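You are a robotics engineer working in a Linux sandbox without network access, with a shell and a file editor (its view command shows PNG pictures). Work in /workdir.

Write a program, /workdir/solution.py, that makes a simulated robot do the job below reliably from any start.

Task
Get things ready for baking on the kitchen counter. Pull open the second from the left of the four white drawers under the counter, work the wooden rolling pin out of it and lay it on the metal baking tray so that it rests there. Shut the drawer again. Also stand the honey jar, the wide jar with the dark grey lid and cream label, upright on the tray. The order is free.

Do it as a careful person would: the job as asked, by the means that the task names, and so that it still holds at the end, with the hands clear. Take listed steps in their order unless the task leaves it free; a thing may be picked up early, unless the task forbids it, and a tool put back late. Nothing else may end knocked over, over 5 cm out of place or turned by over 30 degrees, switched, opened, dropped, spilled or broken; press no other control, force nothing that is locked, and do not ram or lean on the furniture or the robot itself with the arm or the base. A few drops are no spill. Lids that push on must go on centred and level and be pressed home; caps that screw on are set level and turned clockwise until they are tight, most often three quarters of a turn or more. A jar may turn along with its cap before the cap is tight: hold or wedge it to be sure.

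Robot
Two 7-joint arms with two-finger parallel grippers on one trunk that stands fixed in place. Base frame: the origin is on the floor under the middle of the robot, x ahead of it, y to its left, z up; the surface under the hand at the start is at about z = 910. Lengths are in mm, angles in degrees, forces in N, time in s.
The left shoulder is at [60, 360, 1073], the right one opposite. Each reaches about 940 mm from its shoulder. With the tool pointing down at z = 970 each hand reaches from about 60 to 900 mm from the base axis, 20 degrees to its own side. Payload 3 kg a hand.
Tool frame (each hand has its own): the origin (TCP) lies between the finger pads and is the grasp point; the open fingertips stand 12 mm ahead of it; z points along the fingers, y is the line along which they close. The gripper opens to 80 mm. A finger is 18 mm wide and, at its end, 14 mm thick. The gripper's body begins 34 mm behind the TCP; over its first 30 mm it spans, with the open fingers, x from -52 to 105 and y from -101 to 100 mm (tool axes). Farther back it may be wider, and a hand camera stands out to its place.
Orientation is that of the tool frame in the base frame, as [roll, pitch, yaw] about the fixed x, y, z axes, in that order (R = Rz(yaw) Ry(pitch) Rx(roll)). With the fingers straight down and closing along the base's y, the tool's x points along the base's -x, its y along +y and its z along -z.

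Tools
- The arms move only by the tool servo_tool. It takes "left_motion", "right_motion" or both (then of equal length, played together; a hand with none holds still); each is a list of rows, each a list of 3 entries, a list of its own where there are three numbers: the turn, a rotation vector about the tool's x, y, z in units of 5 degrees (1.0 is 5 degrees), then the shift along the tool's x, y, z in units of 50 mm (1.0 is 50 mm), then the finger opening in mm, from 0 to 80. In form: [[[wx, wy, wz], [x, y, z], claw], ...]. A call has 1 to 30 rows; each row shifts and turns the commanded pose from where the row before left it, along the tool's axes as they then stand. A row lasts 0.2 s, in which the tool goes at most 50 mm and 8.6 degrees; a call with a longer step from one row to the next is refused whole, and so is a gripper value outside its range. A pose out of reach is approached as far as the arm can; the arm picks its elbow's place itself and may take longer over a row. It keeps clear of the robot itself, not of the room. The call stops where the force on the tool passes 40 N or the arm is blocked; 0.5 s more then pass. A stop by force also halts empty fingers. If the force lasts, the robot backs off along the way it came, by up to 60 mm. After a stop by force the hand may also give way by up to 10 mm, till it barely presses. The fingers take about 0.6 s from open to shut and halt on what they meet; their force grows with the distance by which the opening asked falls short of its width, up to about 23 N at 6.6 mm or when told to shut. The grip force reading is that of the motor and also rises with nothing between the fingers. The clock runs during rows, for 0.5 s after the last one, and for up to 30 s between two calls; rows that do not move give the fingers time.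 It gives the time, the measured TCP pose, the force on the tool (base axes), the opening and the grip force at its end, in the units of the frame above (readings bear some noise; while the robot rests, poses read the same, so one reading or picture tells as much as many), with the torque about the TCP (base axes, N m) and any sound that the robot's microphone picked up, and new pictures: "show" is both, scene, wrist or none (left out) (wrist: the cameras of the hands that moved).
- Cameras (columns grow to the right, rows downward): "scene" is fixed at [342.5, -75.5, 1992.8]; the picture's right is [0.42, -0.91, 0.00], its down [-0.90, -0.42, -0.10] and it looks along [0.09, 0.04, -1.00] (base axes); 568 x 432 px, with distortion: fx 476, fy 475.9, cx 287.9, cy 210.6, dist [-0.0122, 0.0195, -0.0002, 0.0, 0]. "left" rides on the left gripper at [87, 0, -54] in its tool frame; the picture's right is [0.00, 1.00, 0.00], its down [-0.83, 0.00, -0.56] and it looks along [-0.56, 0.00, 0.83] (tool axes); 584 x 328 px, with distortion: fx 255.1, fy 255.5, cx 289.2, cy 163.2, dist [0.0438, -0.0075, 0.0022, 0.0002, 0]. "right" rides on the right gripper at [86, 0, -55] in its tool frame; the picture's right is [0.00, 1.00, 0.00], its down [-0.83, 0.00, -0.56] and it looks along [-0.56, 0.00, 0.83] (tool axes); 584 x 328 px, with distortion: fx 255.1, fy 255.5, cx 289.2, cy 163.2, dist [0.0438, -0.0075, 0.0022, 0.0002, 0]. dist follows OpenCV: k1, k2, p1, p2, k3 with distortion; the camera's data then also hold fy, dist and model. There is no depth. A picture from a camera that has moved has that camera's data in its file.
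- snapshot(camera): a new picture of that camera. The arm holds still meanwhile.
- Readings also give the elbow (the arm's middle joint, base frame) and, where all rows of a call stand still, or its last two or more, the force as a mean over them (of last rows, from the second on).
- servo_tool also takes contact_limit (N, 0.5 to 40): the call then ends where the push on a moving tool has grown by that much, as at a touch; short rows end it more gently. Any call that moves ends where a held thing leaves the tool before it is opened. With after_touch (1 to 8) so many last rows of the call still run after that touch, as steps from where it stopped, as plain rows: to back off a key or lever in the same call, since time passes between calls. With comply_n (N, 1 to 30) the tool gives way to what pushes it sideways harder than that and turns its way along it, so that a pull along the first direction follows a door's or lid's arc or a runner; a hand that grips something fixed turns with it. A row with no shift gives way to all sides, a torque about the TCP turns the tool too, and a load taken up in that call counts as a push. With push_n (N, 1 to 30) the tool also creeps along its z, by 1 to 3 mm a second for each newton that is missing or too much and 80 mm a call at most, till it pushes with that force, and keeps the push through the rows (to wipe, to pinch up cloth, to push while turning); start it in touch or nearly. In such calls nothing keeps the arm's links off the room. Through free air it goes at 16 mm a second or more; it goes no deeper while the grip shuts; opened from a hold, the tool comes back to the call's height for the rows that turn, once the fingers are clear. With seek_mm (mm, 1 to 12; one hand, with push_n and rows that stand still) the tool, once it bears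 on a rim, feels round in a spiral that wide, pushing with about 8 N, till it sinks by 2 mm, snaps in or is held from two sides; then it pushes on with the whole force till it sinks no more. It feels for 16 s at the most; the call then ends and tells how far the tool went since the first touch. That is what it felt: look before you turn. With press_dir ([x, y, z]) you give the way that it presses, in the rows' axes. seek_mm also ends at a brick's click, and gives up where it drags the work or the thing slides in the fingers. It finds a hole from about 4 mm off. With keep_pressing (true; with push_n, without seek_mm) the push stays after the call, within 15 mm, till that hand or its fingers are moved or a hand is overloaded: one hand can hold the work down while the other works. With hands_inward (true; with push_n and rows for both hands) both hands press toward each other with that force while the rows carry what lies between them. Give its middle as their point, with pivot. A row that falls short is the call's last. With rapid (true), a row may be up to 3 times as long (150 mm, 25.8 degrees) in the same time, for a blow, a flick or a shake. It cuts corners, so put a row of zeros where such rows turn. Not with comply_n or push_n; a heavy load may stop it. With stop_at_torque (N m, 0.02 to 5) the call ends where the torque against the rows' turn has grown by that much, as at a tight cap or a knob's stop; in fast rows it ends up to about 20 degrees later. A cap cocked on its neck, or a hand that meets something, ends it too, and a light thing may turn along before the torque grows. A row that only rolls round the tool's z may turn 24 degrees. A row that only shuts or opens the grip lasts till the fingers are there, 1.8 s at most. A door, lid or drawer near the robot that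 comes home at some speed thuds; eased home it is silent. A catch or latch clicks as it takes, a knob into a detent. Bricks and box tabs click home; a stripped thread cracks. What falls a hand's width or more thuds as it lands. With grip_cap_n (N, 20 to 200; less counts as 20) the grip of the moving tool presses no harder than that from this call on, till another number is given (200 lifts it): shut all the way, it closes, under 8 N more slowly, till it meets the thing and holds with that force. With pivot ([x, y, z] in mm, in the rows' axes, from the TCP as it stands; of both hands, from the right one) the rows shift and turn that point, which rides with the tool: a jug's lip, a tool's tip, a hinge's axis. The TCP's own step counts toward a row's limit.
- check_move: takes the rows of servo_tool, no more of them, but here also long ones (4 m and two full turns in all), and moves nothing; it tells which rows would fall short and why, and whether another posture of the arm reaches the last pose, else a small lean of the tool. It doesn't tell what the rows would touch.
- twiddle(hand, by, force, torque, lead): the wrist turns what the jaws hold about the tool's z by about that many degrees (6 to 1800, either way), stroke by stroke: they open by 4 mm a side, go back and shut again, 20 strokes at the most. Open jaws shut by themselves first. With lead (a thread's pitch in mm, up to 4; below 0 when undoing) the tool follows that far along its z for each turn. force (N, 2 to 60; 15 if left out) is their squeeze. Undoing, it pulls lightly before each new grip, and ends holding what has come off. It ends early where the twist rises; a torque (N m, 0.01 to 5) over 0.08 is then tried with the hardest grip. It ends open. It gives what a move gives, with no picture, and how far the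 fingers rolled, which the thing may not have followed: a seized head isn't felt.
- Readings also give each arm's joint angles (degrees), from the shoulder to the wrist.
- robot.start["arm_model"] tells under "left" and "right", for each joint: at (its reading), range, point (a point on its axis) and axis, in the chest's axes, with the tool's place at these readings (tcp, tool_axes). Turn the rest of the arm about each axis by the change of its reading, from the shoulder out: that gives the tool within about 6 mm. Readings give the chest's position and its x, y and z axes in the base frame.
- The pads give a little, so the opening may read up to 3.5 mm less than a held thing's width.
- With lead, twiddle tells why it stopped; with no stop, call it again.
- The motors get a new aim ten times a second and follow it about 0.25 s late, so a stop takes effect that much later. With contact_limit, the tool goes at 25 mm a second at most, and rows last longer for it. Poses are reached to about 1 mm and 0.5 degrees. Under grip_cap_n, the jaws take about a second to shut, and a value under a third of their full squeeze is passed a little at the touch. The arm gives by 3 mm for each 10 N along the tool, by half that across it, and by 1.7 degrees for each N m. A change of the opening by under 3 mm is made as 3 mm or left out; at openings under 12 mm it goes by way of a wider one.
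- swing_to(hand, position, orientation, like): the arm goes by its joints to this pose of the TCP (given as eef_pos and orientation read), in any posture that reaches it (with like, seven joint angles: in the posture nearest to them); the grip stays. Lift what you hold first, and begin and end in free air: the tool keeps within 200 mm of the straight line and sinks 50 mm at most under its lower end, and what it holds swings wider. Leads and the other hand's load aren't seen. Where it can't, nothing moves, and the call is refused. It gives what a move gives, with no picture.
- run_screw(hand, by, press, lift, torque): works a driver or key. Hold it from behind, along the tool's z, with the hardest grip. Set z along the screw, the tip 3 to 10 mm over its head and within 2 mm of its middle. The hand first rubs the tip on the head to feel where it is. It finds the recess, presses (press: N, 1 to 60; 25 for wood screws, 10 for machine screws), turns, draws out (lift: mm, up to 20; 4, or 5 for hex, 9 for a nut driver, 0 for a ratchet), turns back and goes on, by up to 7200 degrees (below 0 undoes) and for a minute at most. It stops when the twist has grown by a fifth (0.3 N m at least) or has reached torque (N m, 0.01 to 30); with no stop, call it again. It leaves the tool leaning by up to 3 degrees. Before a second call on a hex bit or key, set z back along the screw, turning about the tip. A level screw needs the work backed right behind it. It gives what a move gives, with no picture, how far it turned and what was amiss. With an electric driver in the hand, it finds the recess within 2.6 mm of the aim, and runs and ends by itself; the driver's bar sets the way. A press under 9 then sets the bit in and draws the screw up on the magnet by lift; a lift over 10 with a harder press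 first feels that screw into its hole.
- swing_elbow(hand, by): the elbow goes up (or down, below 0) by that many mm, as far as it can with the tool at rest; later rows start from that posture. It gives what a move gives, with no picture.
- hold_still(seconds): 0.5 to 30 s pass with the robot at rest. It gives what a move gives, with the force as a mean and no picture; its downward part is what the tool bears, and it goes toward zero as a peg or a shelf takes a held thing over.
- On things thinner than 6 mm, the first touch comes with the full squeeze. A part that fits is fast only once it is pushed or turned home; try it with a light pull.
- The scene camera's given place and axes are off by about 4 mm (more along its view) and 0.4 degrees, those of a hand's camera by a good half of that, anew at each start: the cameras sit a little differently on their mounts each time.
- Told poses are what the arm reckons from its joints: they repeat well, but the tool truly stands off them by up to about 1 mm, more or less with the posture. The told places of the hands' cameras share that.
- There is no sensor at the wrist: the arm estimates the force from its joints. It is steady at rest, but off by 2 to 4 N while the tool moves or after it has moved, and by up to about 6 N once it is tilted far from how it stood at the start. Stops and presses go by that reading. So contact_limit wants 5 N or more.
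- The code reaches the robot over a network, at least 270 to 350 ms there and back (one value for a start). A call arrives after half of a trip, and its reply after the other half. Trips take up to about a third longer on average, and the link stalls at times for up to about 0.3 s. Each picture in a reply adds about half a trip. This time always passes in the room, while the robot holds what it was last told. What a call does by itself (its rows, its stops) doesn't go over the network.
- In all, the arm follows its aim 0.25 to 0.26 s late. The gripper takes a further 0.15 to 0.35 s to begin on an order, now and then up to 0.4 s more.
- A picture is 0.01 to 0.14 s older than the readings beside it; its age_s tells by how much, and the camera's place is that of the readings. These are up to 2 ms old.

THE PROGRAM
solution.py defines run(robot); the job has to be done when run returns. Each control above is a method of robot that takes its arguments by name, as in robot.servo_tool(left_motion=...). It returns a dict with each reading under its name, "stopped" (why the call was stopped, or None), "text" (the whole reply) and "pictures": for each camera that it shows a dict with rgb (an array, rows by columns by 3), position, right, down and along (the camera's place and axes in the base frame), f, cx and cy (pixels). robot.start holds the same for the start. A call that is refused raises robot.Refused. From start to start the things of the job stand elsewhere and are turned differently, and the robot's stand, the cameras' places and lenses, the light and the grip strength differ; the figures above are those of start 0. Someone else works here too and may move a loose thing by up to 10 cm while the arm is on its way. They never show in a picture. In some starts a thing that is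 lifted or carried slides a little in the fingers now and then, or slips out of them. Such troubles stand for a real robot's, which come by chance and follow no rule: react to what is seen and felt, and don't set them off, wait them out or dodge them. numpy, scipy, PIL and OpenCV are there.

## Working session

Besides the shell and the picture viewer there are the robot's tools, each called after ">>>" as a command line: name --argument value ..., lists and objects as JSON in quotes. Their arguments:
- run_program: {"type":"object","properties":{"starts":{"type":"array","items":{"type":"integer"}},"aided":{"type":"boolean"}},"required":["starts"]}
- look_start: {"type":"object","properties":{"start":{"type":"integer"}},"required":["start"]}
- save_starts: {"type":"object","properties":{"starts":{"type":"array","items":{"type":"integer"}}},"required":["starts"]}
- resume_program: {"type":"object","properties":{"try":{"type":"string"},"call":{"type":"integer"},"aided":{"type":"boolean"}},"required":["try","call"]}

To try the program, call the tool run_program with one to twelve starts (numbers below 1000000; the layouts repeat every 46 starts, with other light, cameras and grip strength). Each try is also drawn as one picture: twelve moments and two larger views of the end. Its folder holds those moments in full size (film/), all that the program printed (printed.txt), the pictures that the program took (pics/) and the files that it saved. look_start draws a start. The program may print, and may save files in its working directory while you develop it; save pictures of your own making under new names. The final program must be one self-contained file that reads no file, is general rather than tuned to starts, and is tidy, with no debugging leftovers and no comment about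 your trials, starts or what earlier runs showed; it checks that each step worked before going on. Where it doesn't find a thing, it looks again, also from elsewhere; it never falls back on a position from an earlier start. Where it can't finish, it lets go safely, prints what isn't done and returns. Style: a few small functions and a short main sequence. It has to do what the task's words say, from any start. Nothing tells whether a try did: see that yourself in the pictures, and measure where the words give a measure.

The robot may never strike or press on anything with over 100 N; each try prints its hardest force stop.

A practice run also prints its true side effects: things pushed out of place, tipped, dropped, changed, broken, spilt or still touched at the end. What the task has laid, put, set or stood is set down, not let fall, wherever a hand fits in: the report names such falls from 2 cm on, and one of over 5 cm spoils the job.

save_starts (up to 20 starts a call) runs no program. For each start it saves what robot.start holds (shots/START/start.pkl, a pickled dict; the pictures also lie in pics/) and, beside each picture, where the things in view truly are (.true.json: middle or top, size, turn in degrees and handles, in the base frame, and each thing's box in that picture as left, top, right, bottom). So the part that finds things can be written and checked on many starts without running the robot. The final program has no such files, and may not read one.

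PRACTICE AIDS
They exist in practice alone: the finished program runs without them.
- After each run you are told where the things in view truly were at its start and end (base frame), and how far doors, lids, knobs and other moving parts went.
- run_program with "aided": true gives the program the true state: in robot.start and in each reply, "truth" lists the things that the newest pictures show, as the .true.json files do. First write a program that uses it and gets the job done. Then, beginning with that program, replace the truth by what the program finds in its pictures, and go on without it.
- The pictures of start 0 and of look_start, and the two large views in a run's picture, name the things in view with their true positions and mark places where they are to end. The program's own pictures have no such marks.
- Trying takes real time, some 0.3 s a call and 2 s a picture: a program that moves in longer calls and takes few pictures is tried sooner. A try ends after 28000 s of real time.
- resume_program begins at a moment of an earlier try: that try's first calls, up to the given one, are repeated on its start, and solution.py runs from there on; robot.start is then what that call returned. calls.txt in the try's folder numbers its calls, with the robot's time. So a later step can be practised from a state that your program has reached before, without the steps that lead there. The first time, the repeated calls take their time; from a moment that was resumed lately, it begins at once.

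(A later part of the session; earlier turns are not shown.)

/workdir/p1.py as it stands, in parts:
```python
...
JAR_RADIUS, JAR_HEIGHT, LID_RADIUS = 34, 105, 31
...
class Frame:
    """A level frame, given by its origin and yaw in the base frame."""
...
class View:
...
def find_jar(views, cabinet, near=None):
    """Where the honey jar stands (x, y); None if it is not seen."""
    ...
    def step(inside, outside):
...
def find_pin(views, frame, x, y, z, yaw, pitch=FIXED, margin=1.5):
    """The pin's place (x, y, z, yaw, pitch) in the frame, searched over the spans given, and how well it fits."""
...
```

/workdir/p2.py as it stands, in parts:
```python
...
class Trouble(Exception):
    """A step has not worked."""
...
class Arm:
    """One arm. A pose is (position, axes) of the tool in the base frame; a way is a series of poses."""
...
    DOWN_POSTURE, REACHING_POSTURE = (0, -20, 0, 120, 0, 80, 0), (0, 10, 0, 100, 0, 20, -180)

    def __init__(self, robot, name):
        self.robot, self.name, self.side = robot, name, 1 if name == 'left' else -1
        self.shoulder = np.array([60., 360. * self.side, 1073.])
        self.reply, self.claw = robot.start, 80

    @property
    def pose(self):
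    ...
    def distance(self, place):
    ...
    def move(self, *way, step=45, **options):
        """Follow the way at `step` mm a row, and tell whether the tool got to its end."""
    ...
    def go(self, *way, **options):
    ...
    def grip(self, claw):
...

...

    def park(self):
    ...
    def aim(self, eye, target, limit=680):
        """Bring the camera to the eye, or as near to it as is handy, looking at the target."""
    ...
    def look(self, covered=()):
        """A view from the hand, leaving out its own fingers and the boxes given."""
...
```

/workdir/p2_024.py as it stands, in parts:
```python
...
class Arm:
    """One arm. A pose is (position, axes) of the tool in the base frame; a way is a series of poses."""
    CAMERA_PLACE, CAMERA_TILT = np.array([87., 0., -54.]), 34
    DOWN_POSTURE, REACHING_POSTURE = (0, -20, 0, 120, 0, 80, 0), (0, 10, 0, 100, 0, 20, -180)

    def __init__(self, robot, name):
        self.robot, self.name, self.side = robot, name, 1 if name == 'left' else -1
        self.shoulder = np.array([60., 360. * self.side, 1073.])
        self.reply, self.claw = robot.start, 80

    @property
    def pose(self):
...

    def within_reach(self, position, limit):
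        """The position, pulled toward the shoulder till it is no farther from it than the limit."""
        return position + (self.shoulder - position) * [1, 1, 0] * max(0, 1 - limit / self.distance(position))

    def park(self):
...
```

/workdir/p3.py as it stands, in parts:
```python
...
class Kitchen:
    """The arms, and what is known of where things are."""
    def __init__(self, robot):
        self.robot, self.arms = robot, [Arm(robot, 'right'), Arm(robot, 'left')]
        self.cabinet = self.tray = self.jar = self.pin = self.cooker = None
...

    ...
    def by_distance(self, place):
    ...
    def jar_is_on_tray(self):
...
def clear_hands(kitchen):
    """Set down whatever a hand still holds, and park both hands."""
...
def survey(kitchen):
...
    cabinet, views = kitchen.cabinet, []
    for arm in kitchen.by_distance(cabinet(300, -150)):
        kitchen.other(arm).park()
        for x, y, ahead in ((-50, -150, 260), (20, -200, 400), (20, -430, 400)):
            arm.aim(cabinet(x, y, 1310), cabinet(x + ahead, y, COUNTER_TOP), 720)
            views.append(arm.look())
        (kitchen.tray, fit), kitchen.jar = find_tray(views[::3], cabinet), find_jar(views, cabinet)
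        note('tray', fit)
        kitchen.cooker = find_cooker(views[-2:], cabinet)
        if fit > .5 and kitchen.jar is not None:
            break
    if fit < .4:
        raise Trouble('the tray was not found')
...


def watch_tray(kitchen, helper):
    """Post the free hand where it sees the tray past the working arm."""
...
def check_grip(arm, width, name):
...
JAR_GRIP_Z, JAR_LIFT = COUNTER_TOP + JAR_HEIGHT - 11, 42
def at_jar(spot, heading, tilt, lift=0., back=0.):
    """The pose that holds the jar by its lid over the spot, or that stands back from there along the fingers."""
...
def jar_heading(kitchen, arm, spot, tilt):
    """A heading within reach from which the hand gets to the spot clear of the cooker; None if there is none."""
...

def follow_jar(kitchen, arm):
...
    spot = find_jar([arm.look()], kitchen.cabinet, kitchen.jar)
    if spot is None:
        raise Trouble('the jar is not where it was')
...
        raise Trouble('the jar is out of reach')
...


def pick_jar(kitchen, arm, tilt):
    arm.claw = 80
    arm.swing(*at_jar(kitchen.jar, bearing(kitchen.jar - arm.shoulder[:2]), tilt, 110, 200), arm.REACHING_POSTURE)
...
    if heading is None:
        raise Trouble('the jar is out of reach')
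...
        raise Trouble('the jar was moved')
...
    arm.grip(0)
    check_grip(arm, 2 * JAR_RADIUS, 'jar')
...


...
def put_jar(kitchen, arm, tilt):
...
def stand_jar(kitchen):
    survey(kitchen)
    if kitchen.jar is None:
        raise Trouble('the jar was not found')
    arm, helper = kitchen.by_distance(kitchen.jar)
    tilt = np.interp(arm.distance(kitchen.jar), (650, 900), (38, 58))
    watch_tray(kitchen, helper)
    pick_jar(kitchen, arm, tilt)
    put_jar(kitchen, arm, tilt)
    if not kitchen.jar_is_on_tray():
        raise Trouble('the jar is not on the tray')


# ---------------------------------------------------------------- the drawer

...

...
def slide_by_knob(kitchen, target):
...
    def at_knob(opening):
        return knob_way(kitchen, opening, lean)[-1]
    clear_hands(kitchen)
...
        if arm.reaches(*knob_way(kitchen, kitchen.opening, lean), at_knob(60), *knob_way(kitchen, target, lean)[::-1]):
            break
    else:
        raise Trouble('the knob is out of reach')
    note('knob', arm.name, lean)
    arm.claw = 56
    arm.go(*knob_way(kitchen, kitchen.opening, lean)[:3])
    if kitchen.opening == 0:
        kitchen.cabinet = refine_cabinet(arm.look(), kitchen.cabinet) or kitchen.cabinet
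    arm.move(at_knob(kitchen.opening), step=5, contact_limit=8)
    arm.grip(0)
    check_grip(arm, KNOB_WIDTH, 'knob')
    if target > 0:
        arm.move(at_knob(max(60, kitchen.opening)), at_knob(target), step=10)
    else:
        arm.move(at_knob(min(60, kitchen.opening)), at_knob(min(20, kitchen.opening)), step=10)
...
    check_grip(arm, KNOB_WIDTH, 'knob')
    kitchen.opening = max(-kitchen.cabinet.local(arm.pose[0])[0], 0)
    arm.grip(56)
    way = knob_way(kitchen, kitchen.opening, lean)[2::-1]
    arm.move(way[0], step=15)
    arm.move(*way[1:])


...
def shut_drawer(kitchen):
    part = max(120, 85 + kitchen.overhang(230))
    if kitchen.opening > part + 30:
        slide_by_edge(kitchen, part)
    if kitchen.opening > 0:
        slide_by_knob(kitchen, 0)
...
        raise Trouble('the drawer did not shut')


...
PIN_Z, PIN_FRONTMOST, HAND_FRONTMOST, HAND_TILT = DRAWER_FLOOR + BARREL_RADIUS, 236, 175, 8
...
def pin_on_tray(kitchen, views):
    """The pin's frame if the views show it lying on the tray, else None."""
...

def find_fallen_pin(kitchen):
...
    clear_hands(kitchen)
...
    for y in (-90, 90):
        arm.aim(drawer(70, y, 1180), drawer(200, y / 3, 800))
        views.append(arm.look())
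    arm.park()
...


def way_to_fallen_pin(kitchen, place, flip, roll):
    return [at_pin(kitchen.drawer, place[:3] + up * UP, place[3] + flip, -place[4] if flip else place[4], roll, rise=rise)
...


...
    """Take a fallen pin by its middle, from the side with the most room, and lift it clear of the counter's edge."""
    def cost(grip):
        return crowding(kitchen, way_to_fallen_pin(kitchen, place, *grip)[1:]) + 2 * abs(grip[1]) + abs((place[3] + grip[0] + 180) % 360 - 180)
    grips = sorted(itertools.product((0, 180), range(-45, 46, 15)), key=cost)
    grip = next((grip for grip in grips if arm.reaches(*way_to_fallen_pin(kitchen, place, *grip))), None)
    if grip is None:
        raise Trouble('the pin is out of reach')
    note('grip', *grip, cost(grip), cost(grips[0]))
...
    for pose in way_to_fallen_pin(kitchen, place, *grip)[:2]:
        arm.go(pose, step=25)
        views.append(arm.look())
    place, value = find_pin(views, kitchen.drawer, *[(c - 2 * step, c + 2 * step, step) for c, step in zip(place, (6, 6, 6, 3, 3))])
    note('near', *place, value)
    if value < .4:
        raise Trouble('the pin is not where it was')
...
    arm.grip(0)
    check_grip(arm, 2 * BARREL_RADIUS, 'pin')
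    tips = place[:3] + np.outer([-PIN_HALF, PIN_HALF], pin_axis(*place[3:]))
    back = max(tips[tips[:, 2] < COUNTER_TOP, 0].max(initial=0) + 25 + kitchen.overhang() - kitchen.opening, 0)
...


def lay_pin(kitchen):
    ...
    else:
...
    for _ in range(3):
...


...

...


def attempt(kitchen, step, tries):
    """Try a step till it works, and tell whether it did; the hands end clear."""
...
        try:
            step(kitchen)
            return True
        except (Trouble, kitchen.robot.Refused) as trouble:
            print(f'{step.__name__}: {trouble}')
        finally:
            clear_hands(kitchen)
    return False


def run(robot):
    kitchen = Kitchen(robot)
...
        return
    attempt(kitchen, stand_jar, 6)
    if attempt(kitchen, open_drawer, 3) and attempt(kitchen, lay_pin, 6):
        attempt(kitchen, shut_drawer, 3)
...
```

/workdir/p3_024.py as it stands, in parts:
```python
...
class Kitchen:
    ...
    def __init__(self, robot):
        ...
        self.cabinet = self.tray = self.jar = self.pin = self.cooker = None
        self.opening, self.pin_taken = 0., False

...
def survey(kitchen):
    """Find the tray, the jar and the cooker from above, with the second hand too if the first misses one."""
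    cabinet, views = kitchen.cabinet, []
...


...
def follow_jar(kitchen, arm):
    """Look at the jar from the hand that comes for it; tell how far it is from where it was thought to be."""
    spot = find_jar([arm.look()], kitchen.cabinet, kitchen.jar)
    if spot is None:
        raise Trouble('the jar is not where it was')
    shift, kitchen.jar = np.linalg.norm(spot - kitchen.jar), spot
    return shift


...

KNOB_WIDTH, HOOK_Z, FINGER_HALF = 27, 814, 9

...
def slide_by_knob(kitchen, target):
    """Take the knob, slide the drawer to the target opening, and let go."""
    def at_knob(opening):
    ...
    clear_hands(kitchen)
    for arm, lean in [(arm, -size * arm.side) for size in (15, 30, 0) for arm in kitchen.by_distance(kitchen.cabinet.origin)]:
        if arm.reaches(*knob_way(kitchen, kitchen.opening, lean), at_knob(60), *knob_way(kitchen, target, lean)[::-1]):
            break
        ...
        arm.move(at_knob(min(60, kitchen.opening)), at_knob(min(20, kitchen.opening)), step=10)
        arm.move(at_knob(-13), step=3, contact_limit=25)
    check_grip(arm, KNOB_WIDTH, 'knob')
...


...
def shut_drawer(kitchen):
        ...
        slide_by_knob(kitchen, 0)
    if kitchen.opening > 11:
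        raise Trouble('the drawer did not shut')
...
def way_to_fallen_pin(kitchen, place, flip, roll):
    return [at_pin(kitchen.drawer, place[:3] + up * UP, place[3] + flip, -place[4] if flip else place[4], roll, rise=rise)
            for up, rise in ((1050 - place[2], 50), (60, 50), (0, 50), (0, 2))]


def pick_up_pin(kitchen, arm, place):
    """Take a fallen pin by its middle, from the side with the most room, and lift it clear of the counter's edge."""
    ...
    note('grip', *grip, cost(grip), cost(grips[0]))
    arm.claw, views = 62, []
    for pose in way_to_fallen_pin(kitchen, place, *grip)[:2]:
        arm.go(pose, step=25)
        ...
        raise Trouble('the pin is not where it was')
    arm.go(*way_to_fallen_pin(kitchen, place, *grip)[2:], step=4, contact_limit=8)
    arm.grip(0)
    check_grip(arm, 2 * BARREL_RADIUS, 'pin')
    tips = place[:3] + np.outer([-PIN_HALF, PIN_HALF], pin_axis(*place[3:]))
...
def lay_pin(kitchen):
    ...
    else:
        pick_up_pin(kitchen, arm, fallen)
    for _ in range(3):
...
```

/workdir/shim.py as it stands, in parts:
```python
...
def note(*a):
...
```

```bash
cd /workdir; cp p1.py p1_024.py; cp p2.py p2_024.py; cp p3.py p3_024.py; python - <<'EOF'
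def sub(s, old, new):
    assert s.count(old) == 1, (s.count(old), old)
    return s.replace(old, new)
s=open('p2.py').read()
s=sub(s,'''    def within_reach(self, position, limit):
        """The position, pulled toward the shoulder till it is no farther from it than the limit."""
        return position + (self.shoulder - position) * [1, 1, 0] * max(0, 1 - limit / self.distance(position))
''','''    def within_reach(self, place, limit):
        """The place, pulled level toward the shoulder till it is no farther from it than the limit."""
        return np.r_[place[:2] + (self.shoulder[:2] - place[:2]) * max(0, 1 - limit / self.distance(place)), place[2:]]
''')
s=sub(s,'''    CAMERA_PLACE, CAMERA_TILT = np.array([87., 0., -54.]), 34
''','''    REACH, CAMERA_PLACE, CAMERA_TILT = 943, np.array([87., 0., -54.]), 34
''')
open('p2.py','w').write(s)

s=open('p3.py').read()
s=sub(s,"self.opening, self.pin_taken = 0., False","self.opening, self.pin_taken, self.failures = 0., False, 0")
s=sub(s,'''    if fit < .4:
        raise Trouble('the tray was not found')
    return views
''','''    if fit < .4:
        raise Trouble('the tray was not found')
    return views[::3]
''')
s=sub(s,'"""Find the tray, the jar and the cooker from above, with the second hand too if the first misses one."""','"""Find the tray, the jar and the cooker from above, with both hands if need be; give the views of the tray."""')
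s=sub(s,'''    follow_jar(kitchen, arm)
    heading = jar_heading(kitchen, arm, kitchen.jar, tilt)
    if heading is None:
        raise Trouble('the jar is out of reach')
    arm.go(at_jar(kitchen.jar, heading, tilt, 50, 140), at_jar(kitchen.jar, heading, tilt, 5, 75), step=30)
    if follow_jar(kitchen, arm) > 25:
        raise Trouble('the jar was moved')
    arm.go(at_jar(kitchen.jar, heading, tilt, 0, 55), at_jar(kitchen.jar, heading, tilt), step=5, contact_limit=7)
    arm.grip(0)
    check_grip(arm, 2 * JAR_RADIUS, 'jar')
    retreat = Frame(*kitchen.jar, heading)(-70, 0)[:2]
    arm.go(*[at_jar(spot, heading, tilt, JAR_LIFT) for spot in (kitchen.jar, retreat)], step=12)
''','''    spot = follow_jar(kitchen, arm)
    heading = jar_heading(kitchen, arm, spot, tilt)
    if heading is None:
        raise Trouble('the jar is out of reach')
    arm.go(at_jar(spot, heading, tilt, 50, 140), at_jar(spot, heading, tilt, 5, 75), step=30)
    former, spot = spot, follow_jar(kitchen, arm)
    if np.linalg.norm(spot - former) > 25:
        raise Trouble('the jar was moved')
    arm.go(at_jar(spot, heading, tilt, 0, 55), at_jar(spot, heading, tilt), step=5, contact_limit=7)
    arm.grip(0)
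    check_grip(arm, 2 * JAR_RADIUS, 'jar')
    retreat = Frame(*spot, heading)(-70, 0)[:2]
    arm.go(at_jar(spot, heading, tilt, JAR_LIFT), at_jar(retreat, heading, tilt, JAR_LIFT), step=12)
''')
s=sub(s,'''    """Look at the jar from the hand that comes for it; tell how far it is from where it was thought to be."""
    spot = find_jar([arm.look()], kitchen.cabinet, kitchen.jar)
    if spot is None:
        raise Trouble('the jar is not where it was')
    shift, kitchen.jar = np.linalg.norm(spot - kitchen.jar), spot
    return shift
''','''    """Look at the jar from the hand that is near it, and give the spot at which that hand can hold it."""
    spot = find_jar([arm.look()], kitchen.cabinet, kitchen.jar)
    if spot is None:
        raise Trouble('the jar is not where it was')
    kitchen.jar = spot
    if arm.distance(spot) > arm.REACH + 10:
        raise Trouble('the jar is out of reach')
    return arm.within_reach(spot, arm.REACH)
''')
s=sub(s,'''    if not kitchen.jar_is_on_tray():
        arm, helper = kitchen.by_distance(kitchen.jar)
        tilt = np.interp(arm.distance(kitchen.jar), (650, 900), (38, 58))
        watch_tray(kitchen, helper)
        pick_jar(kitchen, arm, tilt)
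        put_jar(kitchen, arm, tilt)
''','''    arm, helper = kitchen.by_distance(kitchen.jar)
    tilt = np.interp(arm.distance(kitchen.jar), (650, 900), (38, 58))
    watch_tray(kitchen, helper)
    pick_jar(kitchen, arm, tilt)
    put_jar(kitchen, arm, tilt)
''')
s=sub(s,'''    """Take the knob, slide the drawer to the target opening, and let go."""''','''    """Take the knob, slide the drawer to the target opening, and let go. The farther arm's wrist has more play."""''')
s=sub(s,'''    for arm, lean in [(arm, -size * arm.side) for size in (15, 30, 0) for arm in kitchen.by_distance(kitchen.cabinet.origin)]:
''','''    arms = kitchen.by_distance(kitchen.cabinet.origin)[::1 if kitchen.failures % 2 else -1]
    for arm, lean in [(arm, -size * arm.side) for size in (30, 15, 0) for arm in arms]:
''')
s=sub(s,"arm.move(at_knob(-13), step=3, contact_limit=25)","arm.move(at_knob(-13), step=2, contact_limit=15 + 6 * kitchen.failures)")
s=sub(s,"KNOB_WIDTH, HOOK_Z, FINGER_HALF = 27, 814, 9","KNOB_WIDTH, HOOK_Z, FINGER_HALF, SHUT_WITHIN = 27, 814, 9, 11")
s=sub(s,"    if kitchen.opening > 11:","    if kitchen.opening > SHUT_WITHIN:")
a=s.index('def find_fallen_pin'); b=s.index('def way_to_fallen_pin')
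s=s[:a]+'''def find_fallen_pin(kitchen):
    """Search the counter, then the drawer: the pin's place and the views of it, or None if it is flat in the drawer."""
    drawer, views = kitchen.drawer, survey(kitchen)
    counter = (kitchen.opening - 20, kitchen.opening + 400, 14), (-480, 300, 14), (940, 940, 1), (-90, 84, 6)
    place, value = find_pin(views, drawer, *counter, margin=6)
    note('fallen on counter', *place, value)
    clear_hands(kitchen)
    if value > .75:
        return place, views
    arm, views = kitchen.by_distance(drawer.origin)[1], []
    for y in (-90, 90):
        arm.aim(drawer(70, y, 1180), drawer(200, y / 3, 800))
        views.append(arm.look())
    arm.park()
    place, value = find_pin(views, drawer, (70, 326, 16), (-96, 96, 12), (PIN_Z, 864, 20), (-90, 81, 9), (-32, 32, 8), margin=6)
    note('fallen in drawer', *place, value)
    return (place, views) if value > .45 and place[2] > PIN_Z + 15 else None


'''+s[b:]
s=sub(s,"for up, rise in ((1050 - place[2], 50), (60, 50), (0, 50), (0, 2))]","for up, rise in ((1050 - place[2], 50), (60, 50), (0, 50), (0, 3))]")
s=sub(s,"def pick_up_pin(kitchen, arm, place):","def pick_up_pin(kitchen, arm, place, views):")
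s=sub(s,"    arm.claw, views = 62, []\n","    arm.claw = 62\n")
s=sub(s,'''    arm.go(*way_to_fallen_pin(kitchen, place, *grip)[2:], step=4, contact_limit=8)
    arm.grip(0)
''','''    above, astride = way_to_fallen_pin(kitchen, place, *grip)[2:]
    arm.go(above, step=10)
    arm.move(astride, step=3, contact_limit=8)
    if np.linalg.norm(arm.pose[0] - astride[0]) > 11:
        raise Trouble('the fingers did not get round the pin')
    arm.grip(0)
''')
s=sub(s,"pick_up_pin(kitchen, arm, fallen)","pick_up_pin(kitchen, arm, *fallen)")
a=s.index('def attempt')
s=s[:a]+'''def check_result(kitchen):
    """Look over the counter once more, and name what is not as it should be."""
    pin = pin_on_tray(kitchen, survey(kitchen))
    faults = {'the jar does not stand on the tray': not kitchen.jar_is_on_tray(),
              'the rolling pin does not lie on the tray': pin is None,
              'the drawer is not shut': kitchen.opening > SHUT_WITHIN}
    if any(faults.values()):
        raise Trouble(', '.join(fault for fault, found in faults.items() if found))


def attempt(kitchen, step, tries):
    """Try a step till it works, and tell whether it did; the hands end clear."""
    for kitchen.failures in range(tries):
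        try:
            step(kitchen)
            return True
        except (Trouble, kitchen.robot.Refused) as trouble:
            print(f'{step.__name__}: {trouble}')
        finally:
            clear_hands(kitchen)
    return False


def run(robot):
    kitchen = Kitchen(robot)
    if not attempt(kitchen, locate_cabinet, 2):
        print('Not done: nothing was moved.')
        return
    attempt(kitchen, stand_jar, 6)
    if attempt(kitchen, open_drawer, 3) and attempt(kitchen, lay_pin, 6):
        attempt(kitchen, shut_drawer, 3)
    print('Done.' if attempt(kitchen, check_result, 2) else 'Not done: see above.')
'''
open('p3.py','w').write(s)
EOF
sed -i 's/^SEED, PHASES = .*/SEED, PHASES = 2, [(3, .3, 1), (4, .1, 1), (5, .1, 1), (5, .1, 1), (6, .1, .45), (6, .45, .7), (6, .7, 1), (6, .7, 1)]/' e12.py
cat p1.py p2.py p3.py e12.py shim.py > solution.py; python -m pyflakes solution.py; python -c "import ast;ast.parse(open('solution.py').read())"; grep -n "pin_on_tray(kitchen, survey" -B3 -A3 p3.py | head -5
```

```text
544-
545-def check_result(kitchen):
546-    """Look over the counter once more, and name what is not as it should be."""
547:    pin = pin_on_tray(kitchen, survey(kitchen))
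548-    faults = {'the jar does not stand on the tray': not kitchen.jar_is_on_tray(),
python3.13: No module named pyflakes
```

>>> run_program --starts '[18,30,25,9,24,1,2,5,10,12,13,3]' --aided true

```text
start 18: the program ran to its end; ended at 405 s after 180 calls; force stops 0; side effects: none; picture: runs/025_start18/film.png
truly, at the start (base frame, mm): second counter drawer middle [721.0, 212.0, 731.0], slid to 0.0 (shut 0.0, open 370.0); baking tray middle [738.0, 6.0, 922.0], turned -91.0 degrees; jar of honey middle [907.0, -83.0, 962.0], turned 71.0 degrees
truly, at the end (base frame, mm): second counter drawer middle [721.0, 212.0, 731.0], slid to 0.0 (shut 0.0, open 370.0); rolling pin middle [696.0, 14.0, 946.0], turned 0.0 degrees; baking tray middle [738.0, 6.0, 922.0], turned -91.0 degrees; jar of honey middle [792.0, -89.0, 966.0], turned 130.0 degrees
truly, parts that move: second counter drawer slides from 0 (shut) to 370 (open) mm: 0 at the start, 0 to 358.6 on the way, 0 at the end; rice cooker lever slides from 0 (shut) to 16 (open) mm: -0 at the start, -0 to -0 on the way, -0 at the end; third counter drawer slides from 0 (shut) to 370 (open) mm: 0 at the start, 0 to 0 on the way, 0 at the end; left sliding window slides from 0 (shut) to 800 (open) mm: 0 at the start, 0 to 0 on the way, 0 at the end; first counter drawer slides from 0 (shut) to 370 (open) mm: 0 at the start, 0 to 0 on the way, 0 at the end; second counter door turns from 0 (shut) to 100 (open) degrees: 0 at the start, 0 to 0 on the way, 0 at the end
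stand_jar: the jar was moved
drop 6 0.28
lay_pin: injected
Done.

start 30: the program ran to its end; ended at 598 s after 239 calls; force stops 0; side effects: rolling pin was dropped, not set down; rolling pin was let fall 20 cm into its place; picture: runs/025_start30/film.png
truly, at the start (base frame, mm): second counter drawer middle [721.0, 212.0, 731.0], slid to 0.0 (shut 0.0, open 370.0); baking tray middle [693.0, 107.0, 922.0], turned 167.0 degrees; jar of honey middle [826.0, -103.0, 962.0], turned -133.0 degrees; cumin jar middle [930.0, 20.0, 955.0], turned -75.0 degrees; rice cooker lever middle [733.0, -412.0, 974.0], slid to -0.0 (shut 0.0, open 16.0); rice cooker lid middle [890.0, -390.0, 1135.0], turned -90.0 degrees; bottle of soy sauce middle [1010.0, -110.0, 1027.0], turned -75.0 degrees; bottle of vanilla essence middle [950.0, 100.0, 965.0], turned -75.0 degrees
truly, at the end (base frame, mm): second counter drawer middle [365.0, 212.0, 731.0], slid to 355.6 (shut 0.0, open 370.0); rolling pin middle [317.0, 213.0, 784.0], turned -106.0 degrees; baking tray middle [693.0, 107.0, 922.0], turned 167.0 degrees; jar of honey middle [769.0, 33.0, 966.0], turned -123.0 degrees
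truly, parts that move: second counter drawer slides from 0 (shut) to 370 (open) mm: 0 at the start, 0 to 355.6 on the way, 355.6 at the end; rice cooker lever slides from 0 (shut) to 16 (open) mm: -0 at the start, -0 to -0 on the way, -0 at the end; third counter drawer slides from 0 (shut) to 370 (open) mm: 0 at the start, 0 to 0 on the way, 0 at the end; first counter drawer slides from 0 (shut) to 370 (open) mm: 0 at the start, 0 to 0 on the way, 0 at the end; second counter door turns from 0 (shut) to 100 (open) degrees: 0 at the start, 0 to 0 on the way, 0 at the end
stand_jar: the right arm was stopped short
drop 5 0.23
lay_pin: injected
lay_pin: the pin is not where it was
lay_pin: the pin is not where it was
lay_pin: the pin is not where it was
lay_pin: the pin is not where it was
lay_pin: the pin is not where it was
check_result: the rolling pin does not lie on the tray, the drawer is not shut
check_result: the rolling pin does not lie on the tray, the drawer is not shut
Not done: see above.

start 25: the program ran to its end; ended at 365 s after 154 calls; force stops 0; side effects: none; picture: runs/025_start25/film.png
truly, at the start (base frame, mm): second counter drawer middle [671.0, 163.0, 731.0], slid to 0.0 (shut 0.0, open 370.0); baking tray middle [665.0, -84.0, 922.0], turned -93.0 degrees; jar of honey middle [846.0, -152.0, 962.0], turned -130.0 degrees; rice cooker lever middle [683.0, -462.0, 974.0], slid to -0.0 (shut 0.0, open 16.0); rice cooker lid middle [840.0, -440.0, 1135.0], turned -90.0 degrees; rice cooker pot middle [840.0, -440.0, 1033.0], turned -90.0 degrees; rice cooker middle [834.0, -441.0, 1005.0], turned -82.0 degrees; jug of lemonade middle [943.0, 290.0, 995.0], turned 110.0 degrees; bottle of soy sauce middle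 [960.0, -160.0, 1027.0], turned -75.0 degrees; cumin jar middle [880.0, -30.0, 955.0], turned -75.0 degrees
truly, at the end (base frame, mm): second counter drawer middle [671.0, 163.0, 731.0], slid to 0.1 (shut 0.0, open 370.0); rolling pin middle [623.0, -73.0, 946.0], turned -2.0 degrees; baking tray middle [665.0, -84.0, 922.0], turned -93.0 degrees; jar of honey middle [716.0, -182.0, 966.0], turned -130.0 degrees
truly, parts that move: second counter drawer slides from 0 (shut) to 370 (open) mm: 0 at the start, 0 to 322.7 on the way, 0.1 at the end; rice cooker lever slides from 0 (shut) to 16 (open) mm: -0 at the start, -0 to -0 on the way, -0 at the end; third counter drawer slides from 0 (shut) to 370 (open) mm: 0 at the start, 0 to 0 on the way, 0 at the end; first counter drawer slides from 0 (shut) to 370 (open) mm: 0 at the start, 0 to 0 on the way, 0 at the end; second counter door turns from 0 (shut) to 100 (open) degrees: 0 at the start, 0 to 0 on the way, 0 at the end
drop 4 0.54
lay_pin: injected
Done.

start 9: the program ran to its end; ended at 345 s after 134 calls; force stops 0; side effects: none; picture: runs/025_start9/film.png
truly, at the start (base frame, mm): second counter drawer middle [671.0, 112.0, 731.0], slid to 0.0 (shut 0.0, open 370.0); baking tray middle [571.0, -122.0, 922.0], turned 82.0 degrees; jar of honey middle [854.0, -202.0, 962.0], turned 79.0 degrees; rice cooker lever middle [683.0, -512.0, 974.0], slid to -0.0 (shut 0.0, open 16.0); rice cooker lid middle [840.0, -490.0, 1135.0], turned -90.0 degrees; rice cooker pot middle [840.0, -490.0, 1033.0], turned -90.0 degrees; rice cooker middle [834.0, -491.0, 1005.0], turned -82.0 degrees
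truly, at the end (base frame, mm): second counter drawer middle [671.0, 112.0, 731.0], slid to 0.2 (shut 0.0, open 370.0); rolling pin middle [526.0, -107.0, 946.0], turned -8.0 degrees; baking tray middle [571.0, -122.0, 922.0], turned 82.0 degrees; jar of honey middle [611.0, -222.0, 966.0], turned 77.0 degrees; rice cooker lever middle [683.0, -512.0, 974.0], slid to -0.0 (shut 0.0, open 16.0)
truly, parts that move: second counter drawer slides from 0 (shut) to 370 (open) mm: 0 at the start, 0 to 317.5 on the way, 0.2 at the end; rice cooker lever slides from 0 (shut) to 16 (open) mm: -0 at the start, -0 to -0 on the way, -0 at the end; third counter drawer slides from 0 (shut) to 370 (open) mm: 0 at the start, 0 to 0 on the way, 0 at the end; first counter drawer slides from 0 (shut) to 370 (open) mm: 0 at the start, 0 to 0 on the way, 0 at the end; second counter door turns from 0 (shut) to 100 (open) degrees: 0 at the start, 0 to 0 on the way, 0 at the end
drop 6 0.19
lay_pin: injected
Done.

start 24: the program ran to its end; ended at 372 s after 154 calls; force stops 0; side effects: none; picture: runs/025_start24/film.png
truly, at the start (base frame, mm): second counter drawer middle [721.0, 163.0, 731.0], slid to 0.0 (shut 0.0, open 370.0); baking tray middle [660.0, 73.0, 922.0], turned -101.0 degrees; jar of honey middle [907.0, -133.0, 962.0], turned -61.0 degrees
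truly, at the end (base frame, mm): second counter drawer middle [721.0, 163.0, 731.0], slid to -0.0 (shut 0.0, open 370.0); rolling pin middle [616.0, 86.0, 946.0], turned 170.0 degrees; baking tray middle [660.0, 73.0, 922.0], turned -101.0 degrees; jar of honey middle [693.0, -27.0, 966.0], turned -49.0 degrees
truly, parts that move: second counter drawer slides from 0 (shut) to 370 (open) mm: 0 at the start, 0 to 354.1 on the way, -0 at the end; rice cooker lever slides from 0 (shut) to 16 (open) mm: -0 at the start, -0 to -0 on the way, -0 at the end; third counter drawer slides from 0 (shut) to 370 (open) mm: 0 at the start, 0 to 0 on the way, 0 at the end; first counter drawer slides from 0 (shut) to 370 (open) mm: 0 at the start, 0 to 0 on the way, 0 at the end; second counter door turns from 0 (shut) to 100 (open) degrees: 0 at the start, 0 to 0 on the way, 0 at the end
drop 6 0.14
lay_pin: injected
Done.

start 1: the program ran to its end; ended at 342 s after 146 calls; force stops 0; side effects: none; picture: runs/025_start1/film.png
truly, at the start (base frame, mm): second counter drawer middle [748.0, 271.0, 731.0], slid to 0.0 (shut 0.0, open 370.0); baking tray middle [810.0, 75.0, 922.0], turned -49.0 degrees; jar of honey middle [916.0, 319.0, 962.0], turned 48.0 degrees; jug of lemonade middle [850.0, 554.0, 995.0], turned 155.0 degrees
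truly, at the end (base frame, mm): second counter drawer middle [748.0, 271.0, 731.0], slid to -0.0 (shut 0.0, open 370.0); rolling pin middle [770.0, 50.0, 946.0], turned 41.0 degrees; baking tray middle [810.0, 75.0, 922.0], turned -49.0 degrees; jar of honey middle [908.0, 43.0, 966.0], turned 30.0 degrees
truly, parts that move: second counter drawer slides from 0 (shut) to 370 (open) mm: 0 at the start, 0 to 353.8 on the way, -0 at the end; third counter drawer slides from 0 (shut) to 370 (open) mm: 0 at the start, 0 to 0 on the way, 0 at the end; rice cooker lever slides from 0 (shut) to 16 (open) mm: -0 at the start, -0 to -0 on the way, -0 at the end; first counter drawer slides from 0 (shut) to 370 (open) mm: 0 at the start, 0 to 0 on the way, 0 at the end; second counter door turns from 0 (shut) to 100 (open) degrees: 0 at the start, 0 to 0 on the way, 0 at the end
drop 6 0.25
lay_pin: injected
Done.

start 2: the program ran to its end; ended at 342 s after 140 calls; force stops 0; side effects: none; picture: runs/025_start2/film.png
truly, at the start (base frame, mm): second counter drawer middle [771.0, 112.0, 731.0], slid to 0.0 (shut 0.0, open 370.0); baking tray middle [701.0, -179.0, 922.0], turned -1.0 degrees; jar of honey middle [961.0, -218.0, 962.0], turned -19.0 degrees; rice cooker lever middle [783.0, -512.0, 974.0], slid to -0.0 (shut 0.0, open 16.0); jug of lemonade middle [1043.0, 240.0, 995.0], turned 110.0 degrees; bottle of vanilla essence middle [1000.0, 0.0, 965.0], turned -75.0 degrees
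truly, at the end (base frame, mm): second counter drawer middle [771.0, 112.0, 731.0], slid to 0.0 (shut 0.0, open 370.0); rolling pin middle [700.0, -138.0, 946.0], turned -90.0 degrees; baking tray middle [701.0, -179.0, 922.0], turned -1.0 degrees; jar of honey middle [798.0, -234.0, 966.0], turned 2.0 degrees
truly, parts that move: second counter drawer slides from 0 (shut) to 370 (open) mm: 0 at the start, 0 to 361.1 on the way, 0 at the end; rice cooker lever slides from 0 (shut) to 16 (open) mm: -0 at the start, -0 to -0 on the way, -0 at the end; third counter drawer slides from 0 (shut) to 370 (open) mm: 0 at the start, 0 to 0 on the way, 0 at the end; fourth counter drawer slides from 0 (shut) to 370 (open) mm: 0 at the start, 0 to 0 on the way, 0 at the end; first counter drawer slides from 0 (shut) to 370 (open) mm: 0 at the start, 0 to 0 on the way, 0 at the end; second counter door turns from 0 (shut) to 100 (open) degrees: 0 at the start, 0 to 0 on the way, 0 at the end
drop 4 0.78
lay_pin: injected
Done.

start 5: the program ran to its end; ended at 476 s after 204 calls; force stops 0; side effects: none; picture: runs/025_start5/film.png
truly, at the start (base frame, mm): second counter drawer middle [771.0, 112.0, 731.0], slid to 0.2 (shut 0.0, open 370.0); baking tray middle [738.0, 16.0, 922.0], turned 154.0 degrees; jar of honey middle [919.0, -210.0, 962.0], turned 128.0 degrees
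truly, at the end (base frame, mm): second counter drawer middle [771.0, 112.0, 731.0], slid to -0.0 (shut 0.0, open 370.0); rolling pin middle [714.0, -20.0, 946.0], turned 64.0 degrees; baking tray middle [738.0, 16.0, 922.0], turned 154.0 degrees; jar of honey middle [844.0, 22.0, 966.0], turned 142.0 degrees
truly, parts that move: second counter drawer slides from 0 (shut) to 370 (open) mm: 0.2 at the start, -0 to 355.4 on the way, -0 at the end; rice cooker lever slides from 0 (shut) to 16 (open) mm: -0 at the start, -0 to -0 on the way, -0 at the end; third counter drawer slides from 0 (shut) to 370 (open) mm: 0 at the start, 0 to 0 on the way, 0 at the end; fourth counter drawer slides from 0 (shut) to 370 (open) mm: 0 at the start, 0 to 0 on the way, 0 at the end; first counter drawer slides from 0 (shut) to 370 (open) mm: 0 at the start, 0 to 0 on the way, 0 at the end; second counter door turns from 0 (shut) to 100 (open) degrees: 0 at the start, 0 to 0 on the way, 0 at the end
stand_jar: the jar was moved
stand_jar: the right arm was stopped short
drop 6 0.84
lay_pin: injected
lay_pin: the pin did not come out of the drawer
Done.

start 10: the program ran to its end; ended at 344 s after 143 calls; force stops 0; side effects: none; picture: runs/025_start10/film.png
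truly, at the start (base frame, mm): second counter drawer middle [721.0, 162.0, 731.0], slid to 0.0 (shut 0.0, open 370.0); baking tray middle [659.0, -23.0, 922.0], turned 91.0 degrees; jar of honey middle [832.0, 18.0, 962.0], turned 3.0 degrees; rice cooker lever middle [733.0, -462.0, 974.0], slid to -0.0 (shut 0.0, open 16.0); rice cooker lid middle [890.0, -440.0, 1135.0], turned -90.0 degrees
truly, at the end (base frame, mm): second counter drawer middle [721.0, 162.0, 731.0], slid to 0.4 (shut 0.0, open 370.0); rolling pin middle [610.0, -10.0, 946.0], turned -178.0 degrees; baking tray middle [659.0, -23.0, 922.0], turned 91.0 degrees; jar of honey middle [710.0, -113.0, 966.0], turned -9.0 degrees
truly, parts that move: second counter drawer slides from 0 (shut) to 370 (open) mm: 0 at the start, 0 to 358.2 on the way, 0.4 at the end; rice cooker lever slides from 0 (shut) to 16 (open) mm: -0 at the start, -0 to -0 on the way, -0 at the end; third counter drawer slides from 0 (shut) to 370 (open) mm: 0 at the start, 0 to 0 on the way, 0 at the end; first counter drawer slides from 0 (shut) to 370 (open) mm: 0 at the start, 0 to 0 on the way, 0 at the end; second counter door turns from 0 (shut) to 100 (open) degrees: 0 at the start, 0 to 0 on the way, 0 at the end
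drop 3 0.48
lay_pin: injected
Done.

start 12: the program ran to its end; ended at 438 s after 178 calls; force stops 0; side effects: rolling pin was dropped, not set down; picture: runs/025_start12/film.png
truly, at the start (base frame, mm): second counter drawer middle [771.0, 113.0, 731.0], slid to 0.0 (shut 0.0, open 370.0); baking tray middle [755.0, 6.0, 922.0], turned 146.0 degrees; jar of honey middle [937.0, -244.0, 962.0], turned -91.0 degrees
truly, at the end (base frame, mm): second counter drawer middle [771.0, 113.0, 731.0], slid to -0.0 (shut 0.0, open 370.0); rolling pin middle [724.0, -28.0, 946.0], turned -124.0 degrees; baking tray middle [755.0, 6.0, 922.0], turned 146.0 degrees; jar of honey middle [864.0, -4.0, 966.0], turned -76.0 degrees
truly, parts that move: second counter drawer slides from 0 (shut) to 370 (open) mm: 0 at the start, 0 to 359.8 on the way, -0 at the end; rice cooker lever slides from 0 (shut) to 16 (open) mm: -0 at the start, -0 to -0 on the way, -0 at the end; third counter drawer slides from 0 (shut) to 370 (open) mm: 0 at the start, 0 to 0 on the way, 0 at the end; first counter drawer slides from 0 (shut) to 370 (open) mm: 0 at the start, 0 to 0 on the way, 0 at the end; second counter door turns from 0 (shut) to 100 (open) degrees: 0 at the start, 0 to 0 on the way, 0 at the end
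stand_jar: the jar is not where it was
stand_jar: the right arm was stopped short
drop 5 0.48
lay_pin: injected
Done.

start 13: the program ran to its end; ended at 390 s after 161 calls; force stops 0; side effects: rolling pin was dropped, not set down; picture: runs/025_start13/film.png
truly, at the start (base frame, mm): second counter drawer middle [771.0, 113.0, 731.0], slid to 0.0 (shut 0.0, open 370.0); baking tray middle [720.0, -38.0, 922.0], turned 125.0 degrees; jar of honey middle [968.0, -231.0, 962.0], turned -83.0 degrees; rice cooker lever middle [783.0, -512.0, 974.0], slid to -0.0 (shut 0.0, open 16.0); rice cooker lid middle [940.0, -490.0, 1135.0], turned -90.0 degrees; rice cooker pot middle [940.0, -490.0, 1033.0], turned -90.0 degrees; cumin jar middle [980.0, -80.0, 955.0], turned -75.0 degrees; rice cooker middle [934.0, -491.0, 1005.0], turned -82.0 degrees; bottle of soy sauce middle [1060.0, -210.0, 1027.0], turned -75.0 degrees; third counter drawer middle [771.0, -202.0, 731.0], slid to 0.0 (shut 0.0, open 370.0)
truly, at the end (base frame, mm): second counter drawer middle [771.0, 113.0, 731.0], slid to 0.0 (shut 0.0, open 370.0); rolling pin middle [679.0, -56.0, 946.0], turned -146.0 degrees; baking tray middle [720.0, -38.0, 922.0], turned 125.0 degrees; jar of honey middle [814.0, -81.0, 966.0], turned -31.0 degrees
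truly, parts that move: second counter drawer slides from 0 (shut) to 370 (open) mm: 0 at the start, 0 to 358.7 on the way, 0 at the end; rice cooker lever slides from 0 (shut) to 16 (open) mm: -0 at the start, -0 to -0 on the way, -0 at the end; third counter drawer slides from 0 (shut) to 370 (open) mm: 0 at the start, 0 to 0 on the way, 0 at the end; fourth counter drawer slides from 0 (shut) to 370 (open) mm: 0 at the start, 0 to 0 on the way, 0 at the end; first counter drawer slides from 0 (shut) to 370 (open) mm: 0 at the start, 0 to 0 on the way, 0 at the end; second counter door turns from 0 (shut) to 100 (open) degrees: 0 at the start, 0 to 0 on the way, 0 at the end
drop 5 0.35
lay_pin: injected
Done.

start 3: the program ran to its end; ended at 362 s after 146 calls; force stops 0; side effects: none; picture: runs/025_start3/film.png
truly, at the start (base frame, mm): second counter drawer middle [721.0, 162.0, 731.0], slid to 0.0 (shut 0.0, open 370.0); baking tray middle [668.0, 54.0, 922.0], turned 99.0 degrees; jar of honey middle [881.0, -136.0, 962.0], turned 160.0 degrees; rice cooker lever middle [733.0, -462.0, 974.0], slid to -0.0 (shut 0.0, open 16.0); rice cooker lid middle [890.0, -440.0, 1135.0], turned -90.0 degrees
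truly, at the end (base frame, mm): second counter drawer middle [721.0, 162.0, 731.0], slid to 0.1 (shut 0.0, open 370.0); rolling pin middle [625.0, 60.0, 946.0], turned -172.0 degrees; baking tray middle [668.0, 54.0, 922.0], turned 99.0 degrees; jar of honey middle [736.0, -25.0, 966.0], turned 171.0 degrees
truly, parts that move: second counter drawer slides from 0 (shut) to 370 (open) mm: 0 at the start, 0 to 356.7 on the way, 0.1 at the end; rice cooker lever slides from 0 (shut) to 16 (open) mm: -0 at the start, -0 to -0 on the way, -0 at the end; first counter drawer slides from 0 (shut) to 370 (open) mm: 0 at the start, 0 to 0 on the way, 0 at the end; third counter drawer slides from 0 (shut) to 370 (open) mm: 0 at the start, 0 to 0 on the way, 0 at the end; second counter door turns from 0 (shut) to 100 (open) degrees: 0 at the start, 0 to 0 on the way, 0 at the end
drop 5 0.39
lay_pin: injected
Done.
```

```bash
cd /workdir; python lg.py 025_start30 | grep -B8 -m1 "not where it was" | cut -c1-160; grep "# fallen\|# near" runs/025_start*/log.txt | cut -c10-120; for s in 30 5 12; do echo == $s; python lg.py 025_start$s | grep -B3 "^stand_jar\|did not come" | cut -c1-160; done
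```

```text
  # pin plan R 0.0
  # grip 0.0 0.0 2.25 2.25
110 R pick_up_pin 271 [323 194 1104] [-180 17 177] F [0 -1 2] gap 62
111 R pick_up_pin 273 [322 217 1098] [-180 17 178] F [-2 0 -1] gap 62
112 snap R pick_up_pin
113 R pick_up_pin 275 [319 217 978] [-180 17 178] F [-1 0 0] gap 62
114 snap R pick_up_pin
  # near 163.3 10.5 870.3 -0.75 -15.4 0.23
lay_pin: the pin is not where it was
start1/log.txt:  # fallen on counter 353.82 -411.82 940.0 -80.22 0.0 0.52
start1/log.txt:  # fallen in drawer 239.92 -3.0 714.0 0.0 -0.96 0.81
start10/log.txt:  # fallen on counter 353.68 -238.36 940.0 -88.5 0.0 0.6
start10/log.txt:  # fallen in drawer 196.08 -3.0 771.4 0.0 20.0 0.64
start10/log.txt:  # near 196.08 -3.0 773.62 0.36 20.0 0.55
start12/log.txt:  # fallen on counter 752.68 -61.82 940.0 -88.5 0.0 0.49
start12/log.txt:  # fallen in drawer 240.08 24.0 728.8 -24.75 2.96 0.87
start13/log.txt:  # fallen on counter 745.68 -254.32 940.0 78.0 0.0 0.49
start13/log.txt:  # fallen in drawer 190.0 18.0 769.0 -20.25 19.04 0.75
start13/log.txt:  # near 190.72 16.5 769.06 -19.5 19.43 0.61
start18/log.txt:  # fallen on counter 716.0 -63.5 940.0 81.0 0.0 0.55
start18/log.txt:  # fallen in drawer 168.08 -3.0 758.8 43.83 16.0 0.77
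start18/log.txt:  # near 166.58 -3.72 757.36 43.83 16.03 0.65
start2/log.txt:  # fallen on counter 527.14 -432.68 940.0 -6.78 0.0 0.54
start2/log.txt:  # fallen in drawer 166.0 -1.56 786.4 0.0 22.0 0.57
start2/log.txt:  # near 166.78 -1.56 785.62 -0.36 22.39 0.52
start24/log.txt:  # fallen on counter 367.68 10.0 940.0 84.78 0.0 0.67
start24/log.txt:  # fallen in drawer 308.08 -13.56 803.8 81.0 -2.96 1.05
start24/log.txt:  # near 306.58 -12.06 800.8 80.64 -1.1 0.96
start25/log.txt:  # fallen on counter 723.01 -320.82 940.0 0.78 0.0 0.57
start25/log.txt:  # fallen in drawer 164.08 -6.0 778.8 2.25 22.0 0.67
start25/log.txt:  # near 163.36 -6.0 779.52 2.25 21.64 0.54
start3/log.txt:  # fallen on counter 374.82 -172.0 940.0 -84.72 0.0 0.62
start3/log.txt:  # fallen in drawer 207.92 -3.0 716.6 38.25 -2.08 0.99
start30/log.txt:  # fallen on counter 721.32 -54.68 940.0 69.0 0.0 0.64
start30/log.txt:  # fallen in drawer 164.08 6.0 868.8 -2.25 -9.04 0.48
start30/log.txt:  # near 163.3 10.5 870.3 -0.75 -15.4 0.23
start30/log.txt:  # fallen on counter 723.0 -54.68 940.0 68.28 0.0 0.61
start30/log.txt:  # fallen in drawer 135.92 79.56 869.0 -5.67 -6.08 0.5
start30/log.txt:  # near 132.2 67.56 865.22 -4.89 -18.05 0.34
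start30/log.txt:  # fallen on counter 722.86 -53.0 940.0 69.06 0.0 0.63
start30/log.txt:  # fallen in drawer 134.0 6.12 889.0 -3.33 -20.96 0.53
start30/log.txt:  # near 141.5 3.9 901.72 -3.69 -16.1 0.27
start30/log.txt:  # fallen on counter 723.0 -51.32 940.0 69.0 0.0 0.63
start30/log.txt:  # fallen in drawer 163.92 4.56 874.0 -3.33 -14.08 0.53
start30/log.txt:  # near 170.7 9.06 876.22 -0.72 -13.72 0.25
start30/log.txt:  # fallen on counter 721.32 -54.68 940.0 69.0 0.0 0.62
start30/log.txt:  # fallen in drawer 135.92 81.0 866.6 -4.59 -6.08 0.5
start30/log.txt:  # near 132.92 66.72 865.82 -4.2 -16.94 0.34
start5/log.txt:  # fallen on counter 779.0 -68.68 940.0 -62.28 0.0 0.68
start5/log.txt:  # fallen in drawer 235.92 -1.56 719.0 -1.17 0.08 0.79
start5/log.txt:  # fallen on counter 758.14 -72.32 940.0 -55.5 0.0 0.57
start5/log.txt:  # fallen in drawer 238.0 0.0 719.0 0.0 0.0 0.79
start9/log.txt:  # fallen on counter 611.84 -327.82 940.0 -1.56 0.0 0.53
start9/log.txt:  # fallen in drawer 263.92 -34.56 811.6 83.25 4.0 1.0
start9/log.txt:  # near 264.64 -36.06 811.66 84.75 1.03 0.9
== 30
20 R pick_jar 44 [821 -104 1005] [-180 -51 18] F [-2 -1 1] gap 80
21 R [g pick_jar] 46 [821 -104 1005] [180 -51 18] F [0 0 3] gap 67
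22 R pick_jar 47 [815 -106 1046] [-180 -50 18] F [0 0 1] gap 57 stopped in row 5 (R hand): the held thing L the tool
stand_jar: the R arm was stopped short
== 5
17 R pick_jar 34 [855 -221 1050] [180 -56 10] F [-1 0 -2] gap 80
18 snap R follow_jar (jar [946 -162 962] 128 0)
  # jar 0.98
stand_jar: the jar was moved
--
35 R pick_jar 72 [944 -162 1003] [-180 -58 12] F [-3 1 -1] gap 80
36 R [g pick_jar] 74 [944 -162 1004] [-180 -58 12] F [-2 0 1] gap 67
37 R pick_jar 76 [904 -170 1045] [-180 -58 13] F [-1 0 -1] gap 0 stopped in row 8 (R hand): the held thing L the tool
stand_jar: the R arm was stopped short
--
134 R [g take_pin] 305 [445 109 726] [-179 8 180] F [-4 1 1] gap 45
135 R take_pin 306 [448 110 726] [-180 8 180] F [-2 -1 -2] gap 45
136 R draw_pin_out 308 [449 111 761] [180 7 180] F [-1 0 -1] gap 33 stopped in row 7 (R hand): the held thing L the tool
lay_pin: the pin did not come out of the drawer
== 12
17 R pick_jar 36 [876 -216 1050] [-180 -56 -25] F [0 -2 -3] gap 80
18 snap R follow_jar (jar [953 -151 962] -88 0)
  # jar 0.41
stand_jar: the jar is not where it was
--
35 R pick_jar 76 [949 -152 1004] [-180 -58 13] F [0 -1 -1] gap 80
36 R [g pick_jar] 78 [949 -152 1004] [-179 -58 13] F [0 0 -2] gap 67
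37 R pick_jar 81 [891 -164 1046] [179 -58 14] F [1 2 -3] gap 5 stopped in row 10 (R hand): the held thing L the tool
stand_jar: the R arm was stopped short
```

```bash
cd /workdir; grep -h "# front\|# knob\|# opening" runs/025_start*/log.txt | paste - - - - - | cut -c1-170; grep "# pin on tray" runs/025_start*/log.txt | awk '{print $1,$NF}' | paste - - - - - -; for r in runs/025_start*; do tail -22 $r/log.txt | grep "# jar\|# tray" | tr '\n' ' '; echo; done
```

```text
  # knob right 30.0	  # front 1.26 2.26 0.0 2.35	  # opening 355.5 0.95	  # opening 115.5 0.93	  # knob right 30.0
  # knob right 30.0	  # front 3.74 -2.74 0.0 2.31	  # opening 360.0 0.95	  # opening 118.87 0.95	  # knob right 30.0
  # knob right 30.0	  # front 6.24 1.76 0.0 2.24	  # opening 353.5 0.91	  # opening 116.25 0.92	  # knob right 30.0
  # knob right 30.0	  # front 0.74 1.0 0.0 2.36	  # opening 360.5 0.95	  # opening 121.25 0.95	  # knob right 30.0
  # knob right 30.0	  # front 4.98 4.24 0.0 2.36	  # opening 359.63 0.92	  # opening 119.75 0.87	  # knob right 30.0
  # knob right 30.0	  # front -3.5 0.5 0.0 2.34	  # opening 359.5 0.99	  # opening 117.87 0.99	  # knob right 30.0
  # knob right 30.0	  # front 5.76 2.24 0.0 2.28	  # opening 355.38 0.95	  # opening 116.0 0.92	  # knob right 30.0
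  # knob right 30.0	  # front -1.0 -2.0 0.0 2.45	  # opening 325.5 0.94	  # opening 122.5 0.94	  # knob right 30.0
  # knob right 30.0	  # front 0.74 -5.0 0.0 2.2	  # opening 358.25 0.95	  # opening 122.12 0.94	  # knob right 30.0
  # knob right 30.0	  # front 4.5 -0.5 0.0 2.31	  # opening 356.75 0.93	  # knob right 30.0	  # front 1.0 -2.26 0.0 2.28
  # opening 356.75 0.96	  # opening 117.13 0.95	  # knob right 30.0	  # knob right 30.0	  # front 4.26 -1.5 0.0 2.34
  # opening 321.12 0.95	  # opening 121.62 0.93	  # knob right 30.0		
runs/025_start1/log.txt: 0.85	runs/025_start1/log.txt: 1.12	runs/025_start10/log.txt: 0.88	runs/025_start10/log.txt: 1.05	runs/025_start12/log.txt: 0.94	runs/025_start12/log.txt: 1.09
runs/025_start13/log.txt: 0.92	runs/025_start13/log.txt: 1.13	runs/025_start18/log.txt: 0.94	runs/025_start18/log.txt: 1.13	runs/025_start2/log.txt: 0.87	runs/025_start2/log.txt: 1.11
runs/025_start24/log.txt: 0.98	runs/025_start24/log.txt: 1.14	runs/025_start25/log.txt: 0.96	runs/025_start25/log.txt: 1.13	runs/025_start3/log.txt: 0.99	runs/025_start3/log.txt: 1.12
runs/025_start30/log.txt: 0.46	runs/025_start30/log.txt: 0.5	runs/025_start5/log.txt: 0.97	runs/025_start5/log.txt: 1.09	runs/025_start9/log.txt: 0.91	runs/025_start9/log.txt: 1.08
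  # jar 0.96   # tray 0.62 
  # jar 0.88   # tray 0.62 
  # jar 0.77   # tray 0.7 
  # jar 0.91   # tray 0.69 
  # jar 0.69   # tray 0.62 
  # jar 0.93   # tray 0.64 
  # jar 0.85   # tray 0.76 
  # jar 0.82   # tray 0.6 
  # jar 0.63   # tray 0.72 
  # jar 0.89   # tray 0.84   # jar 0.91   # tray 0.83 
  # jar 0.66   # tray 0.74 
  # jar 0.87   # tray 0.55 
```

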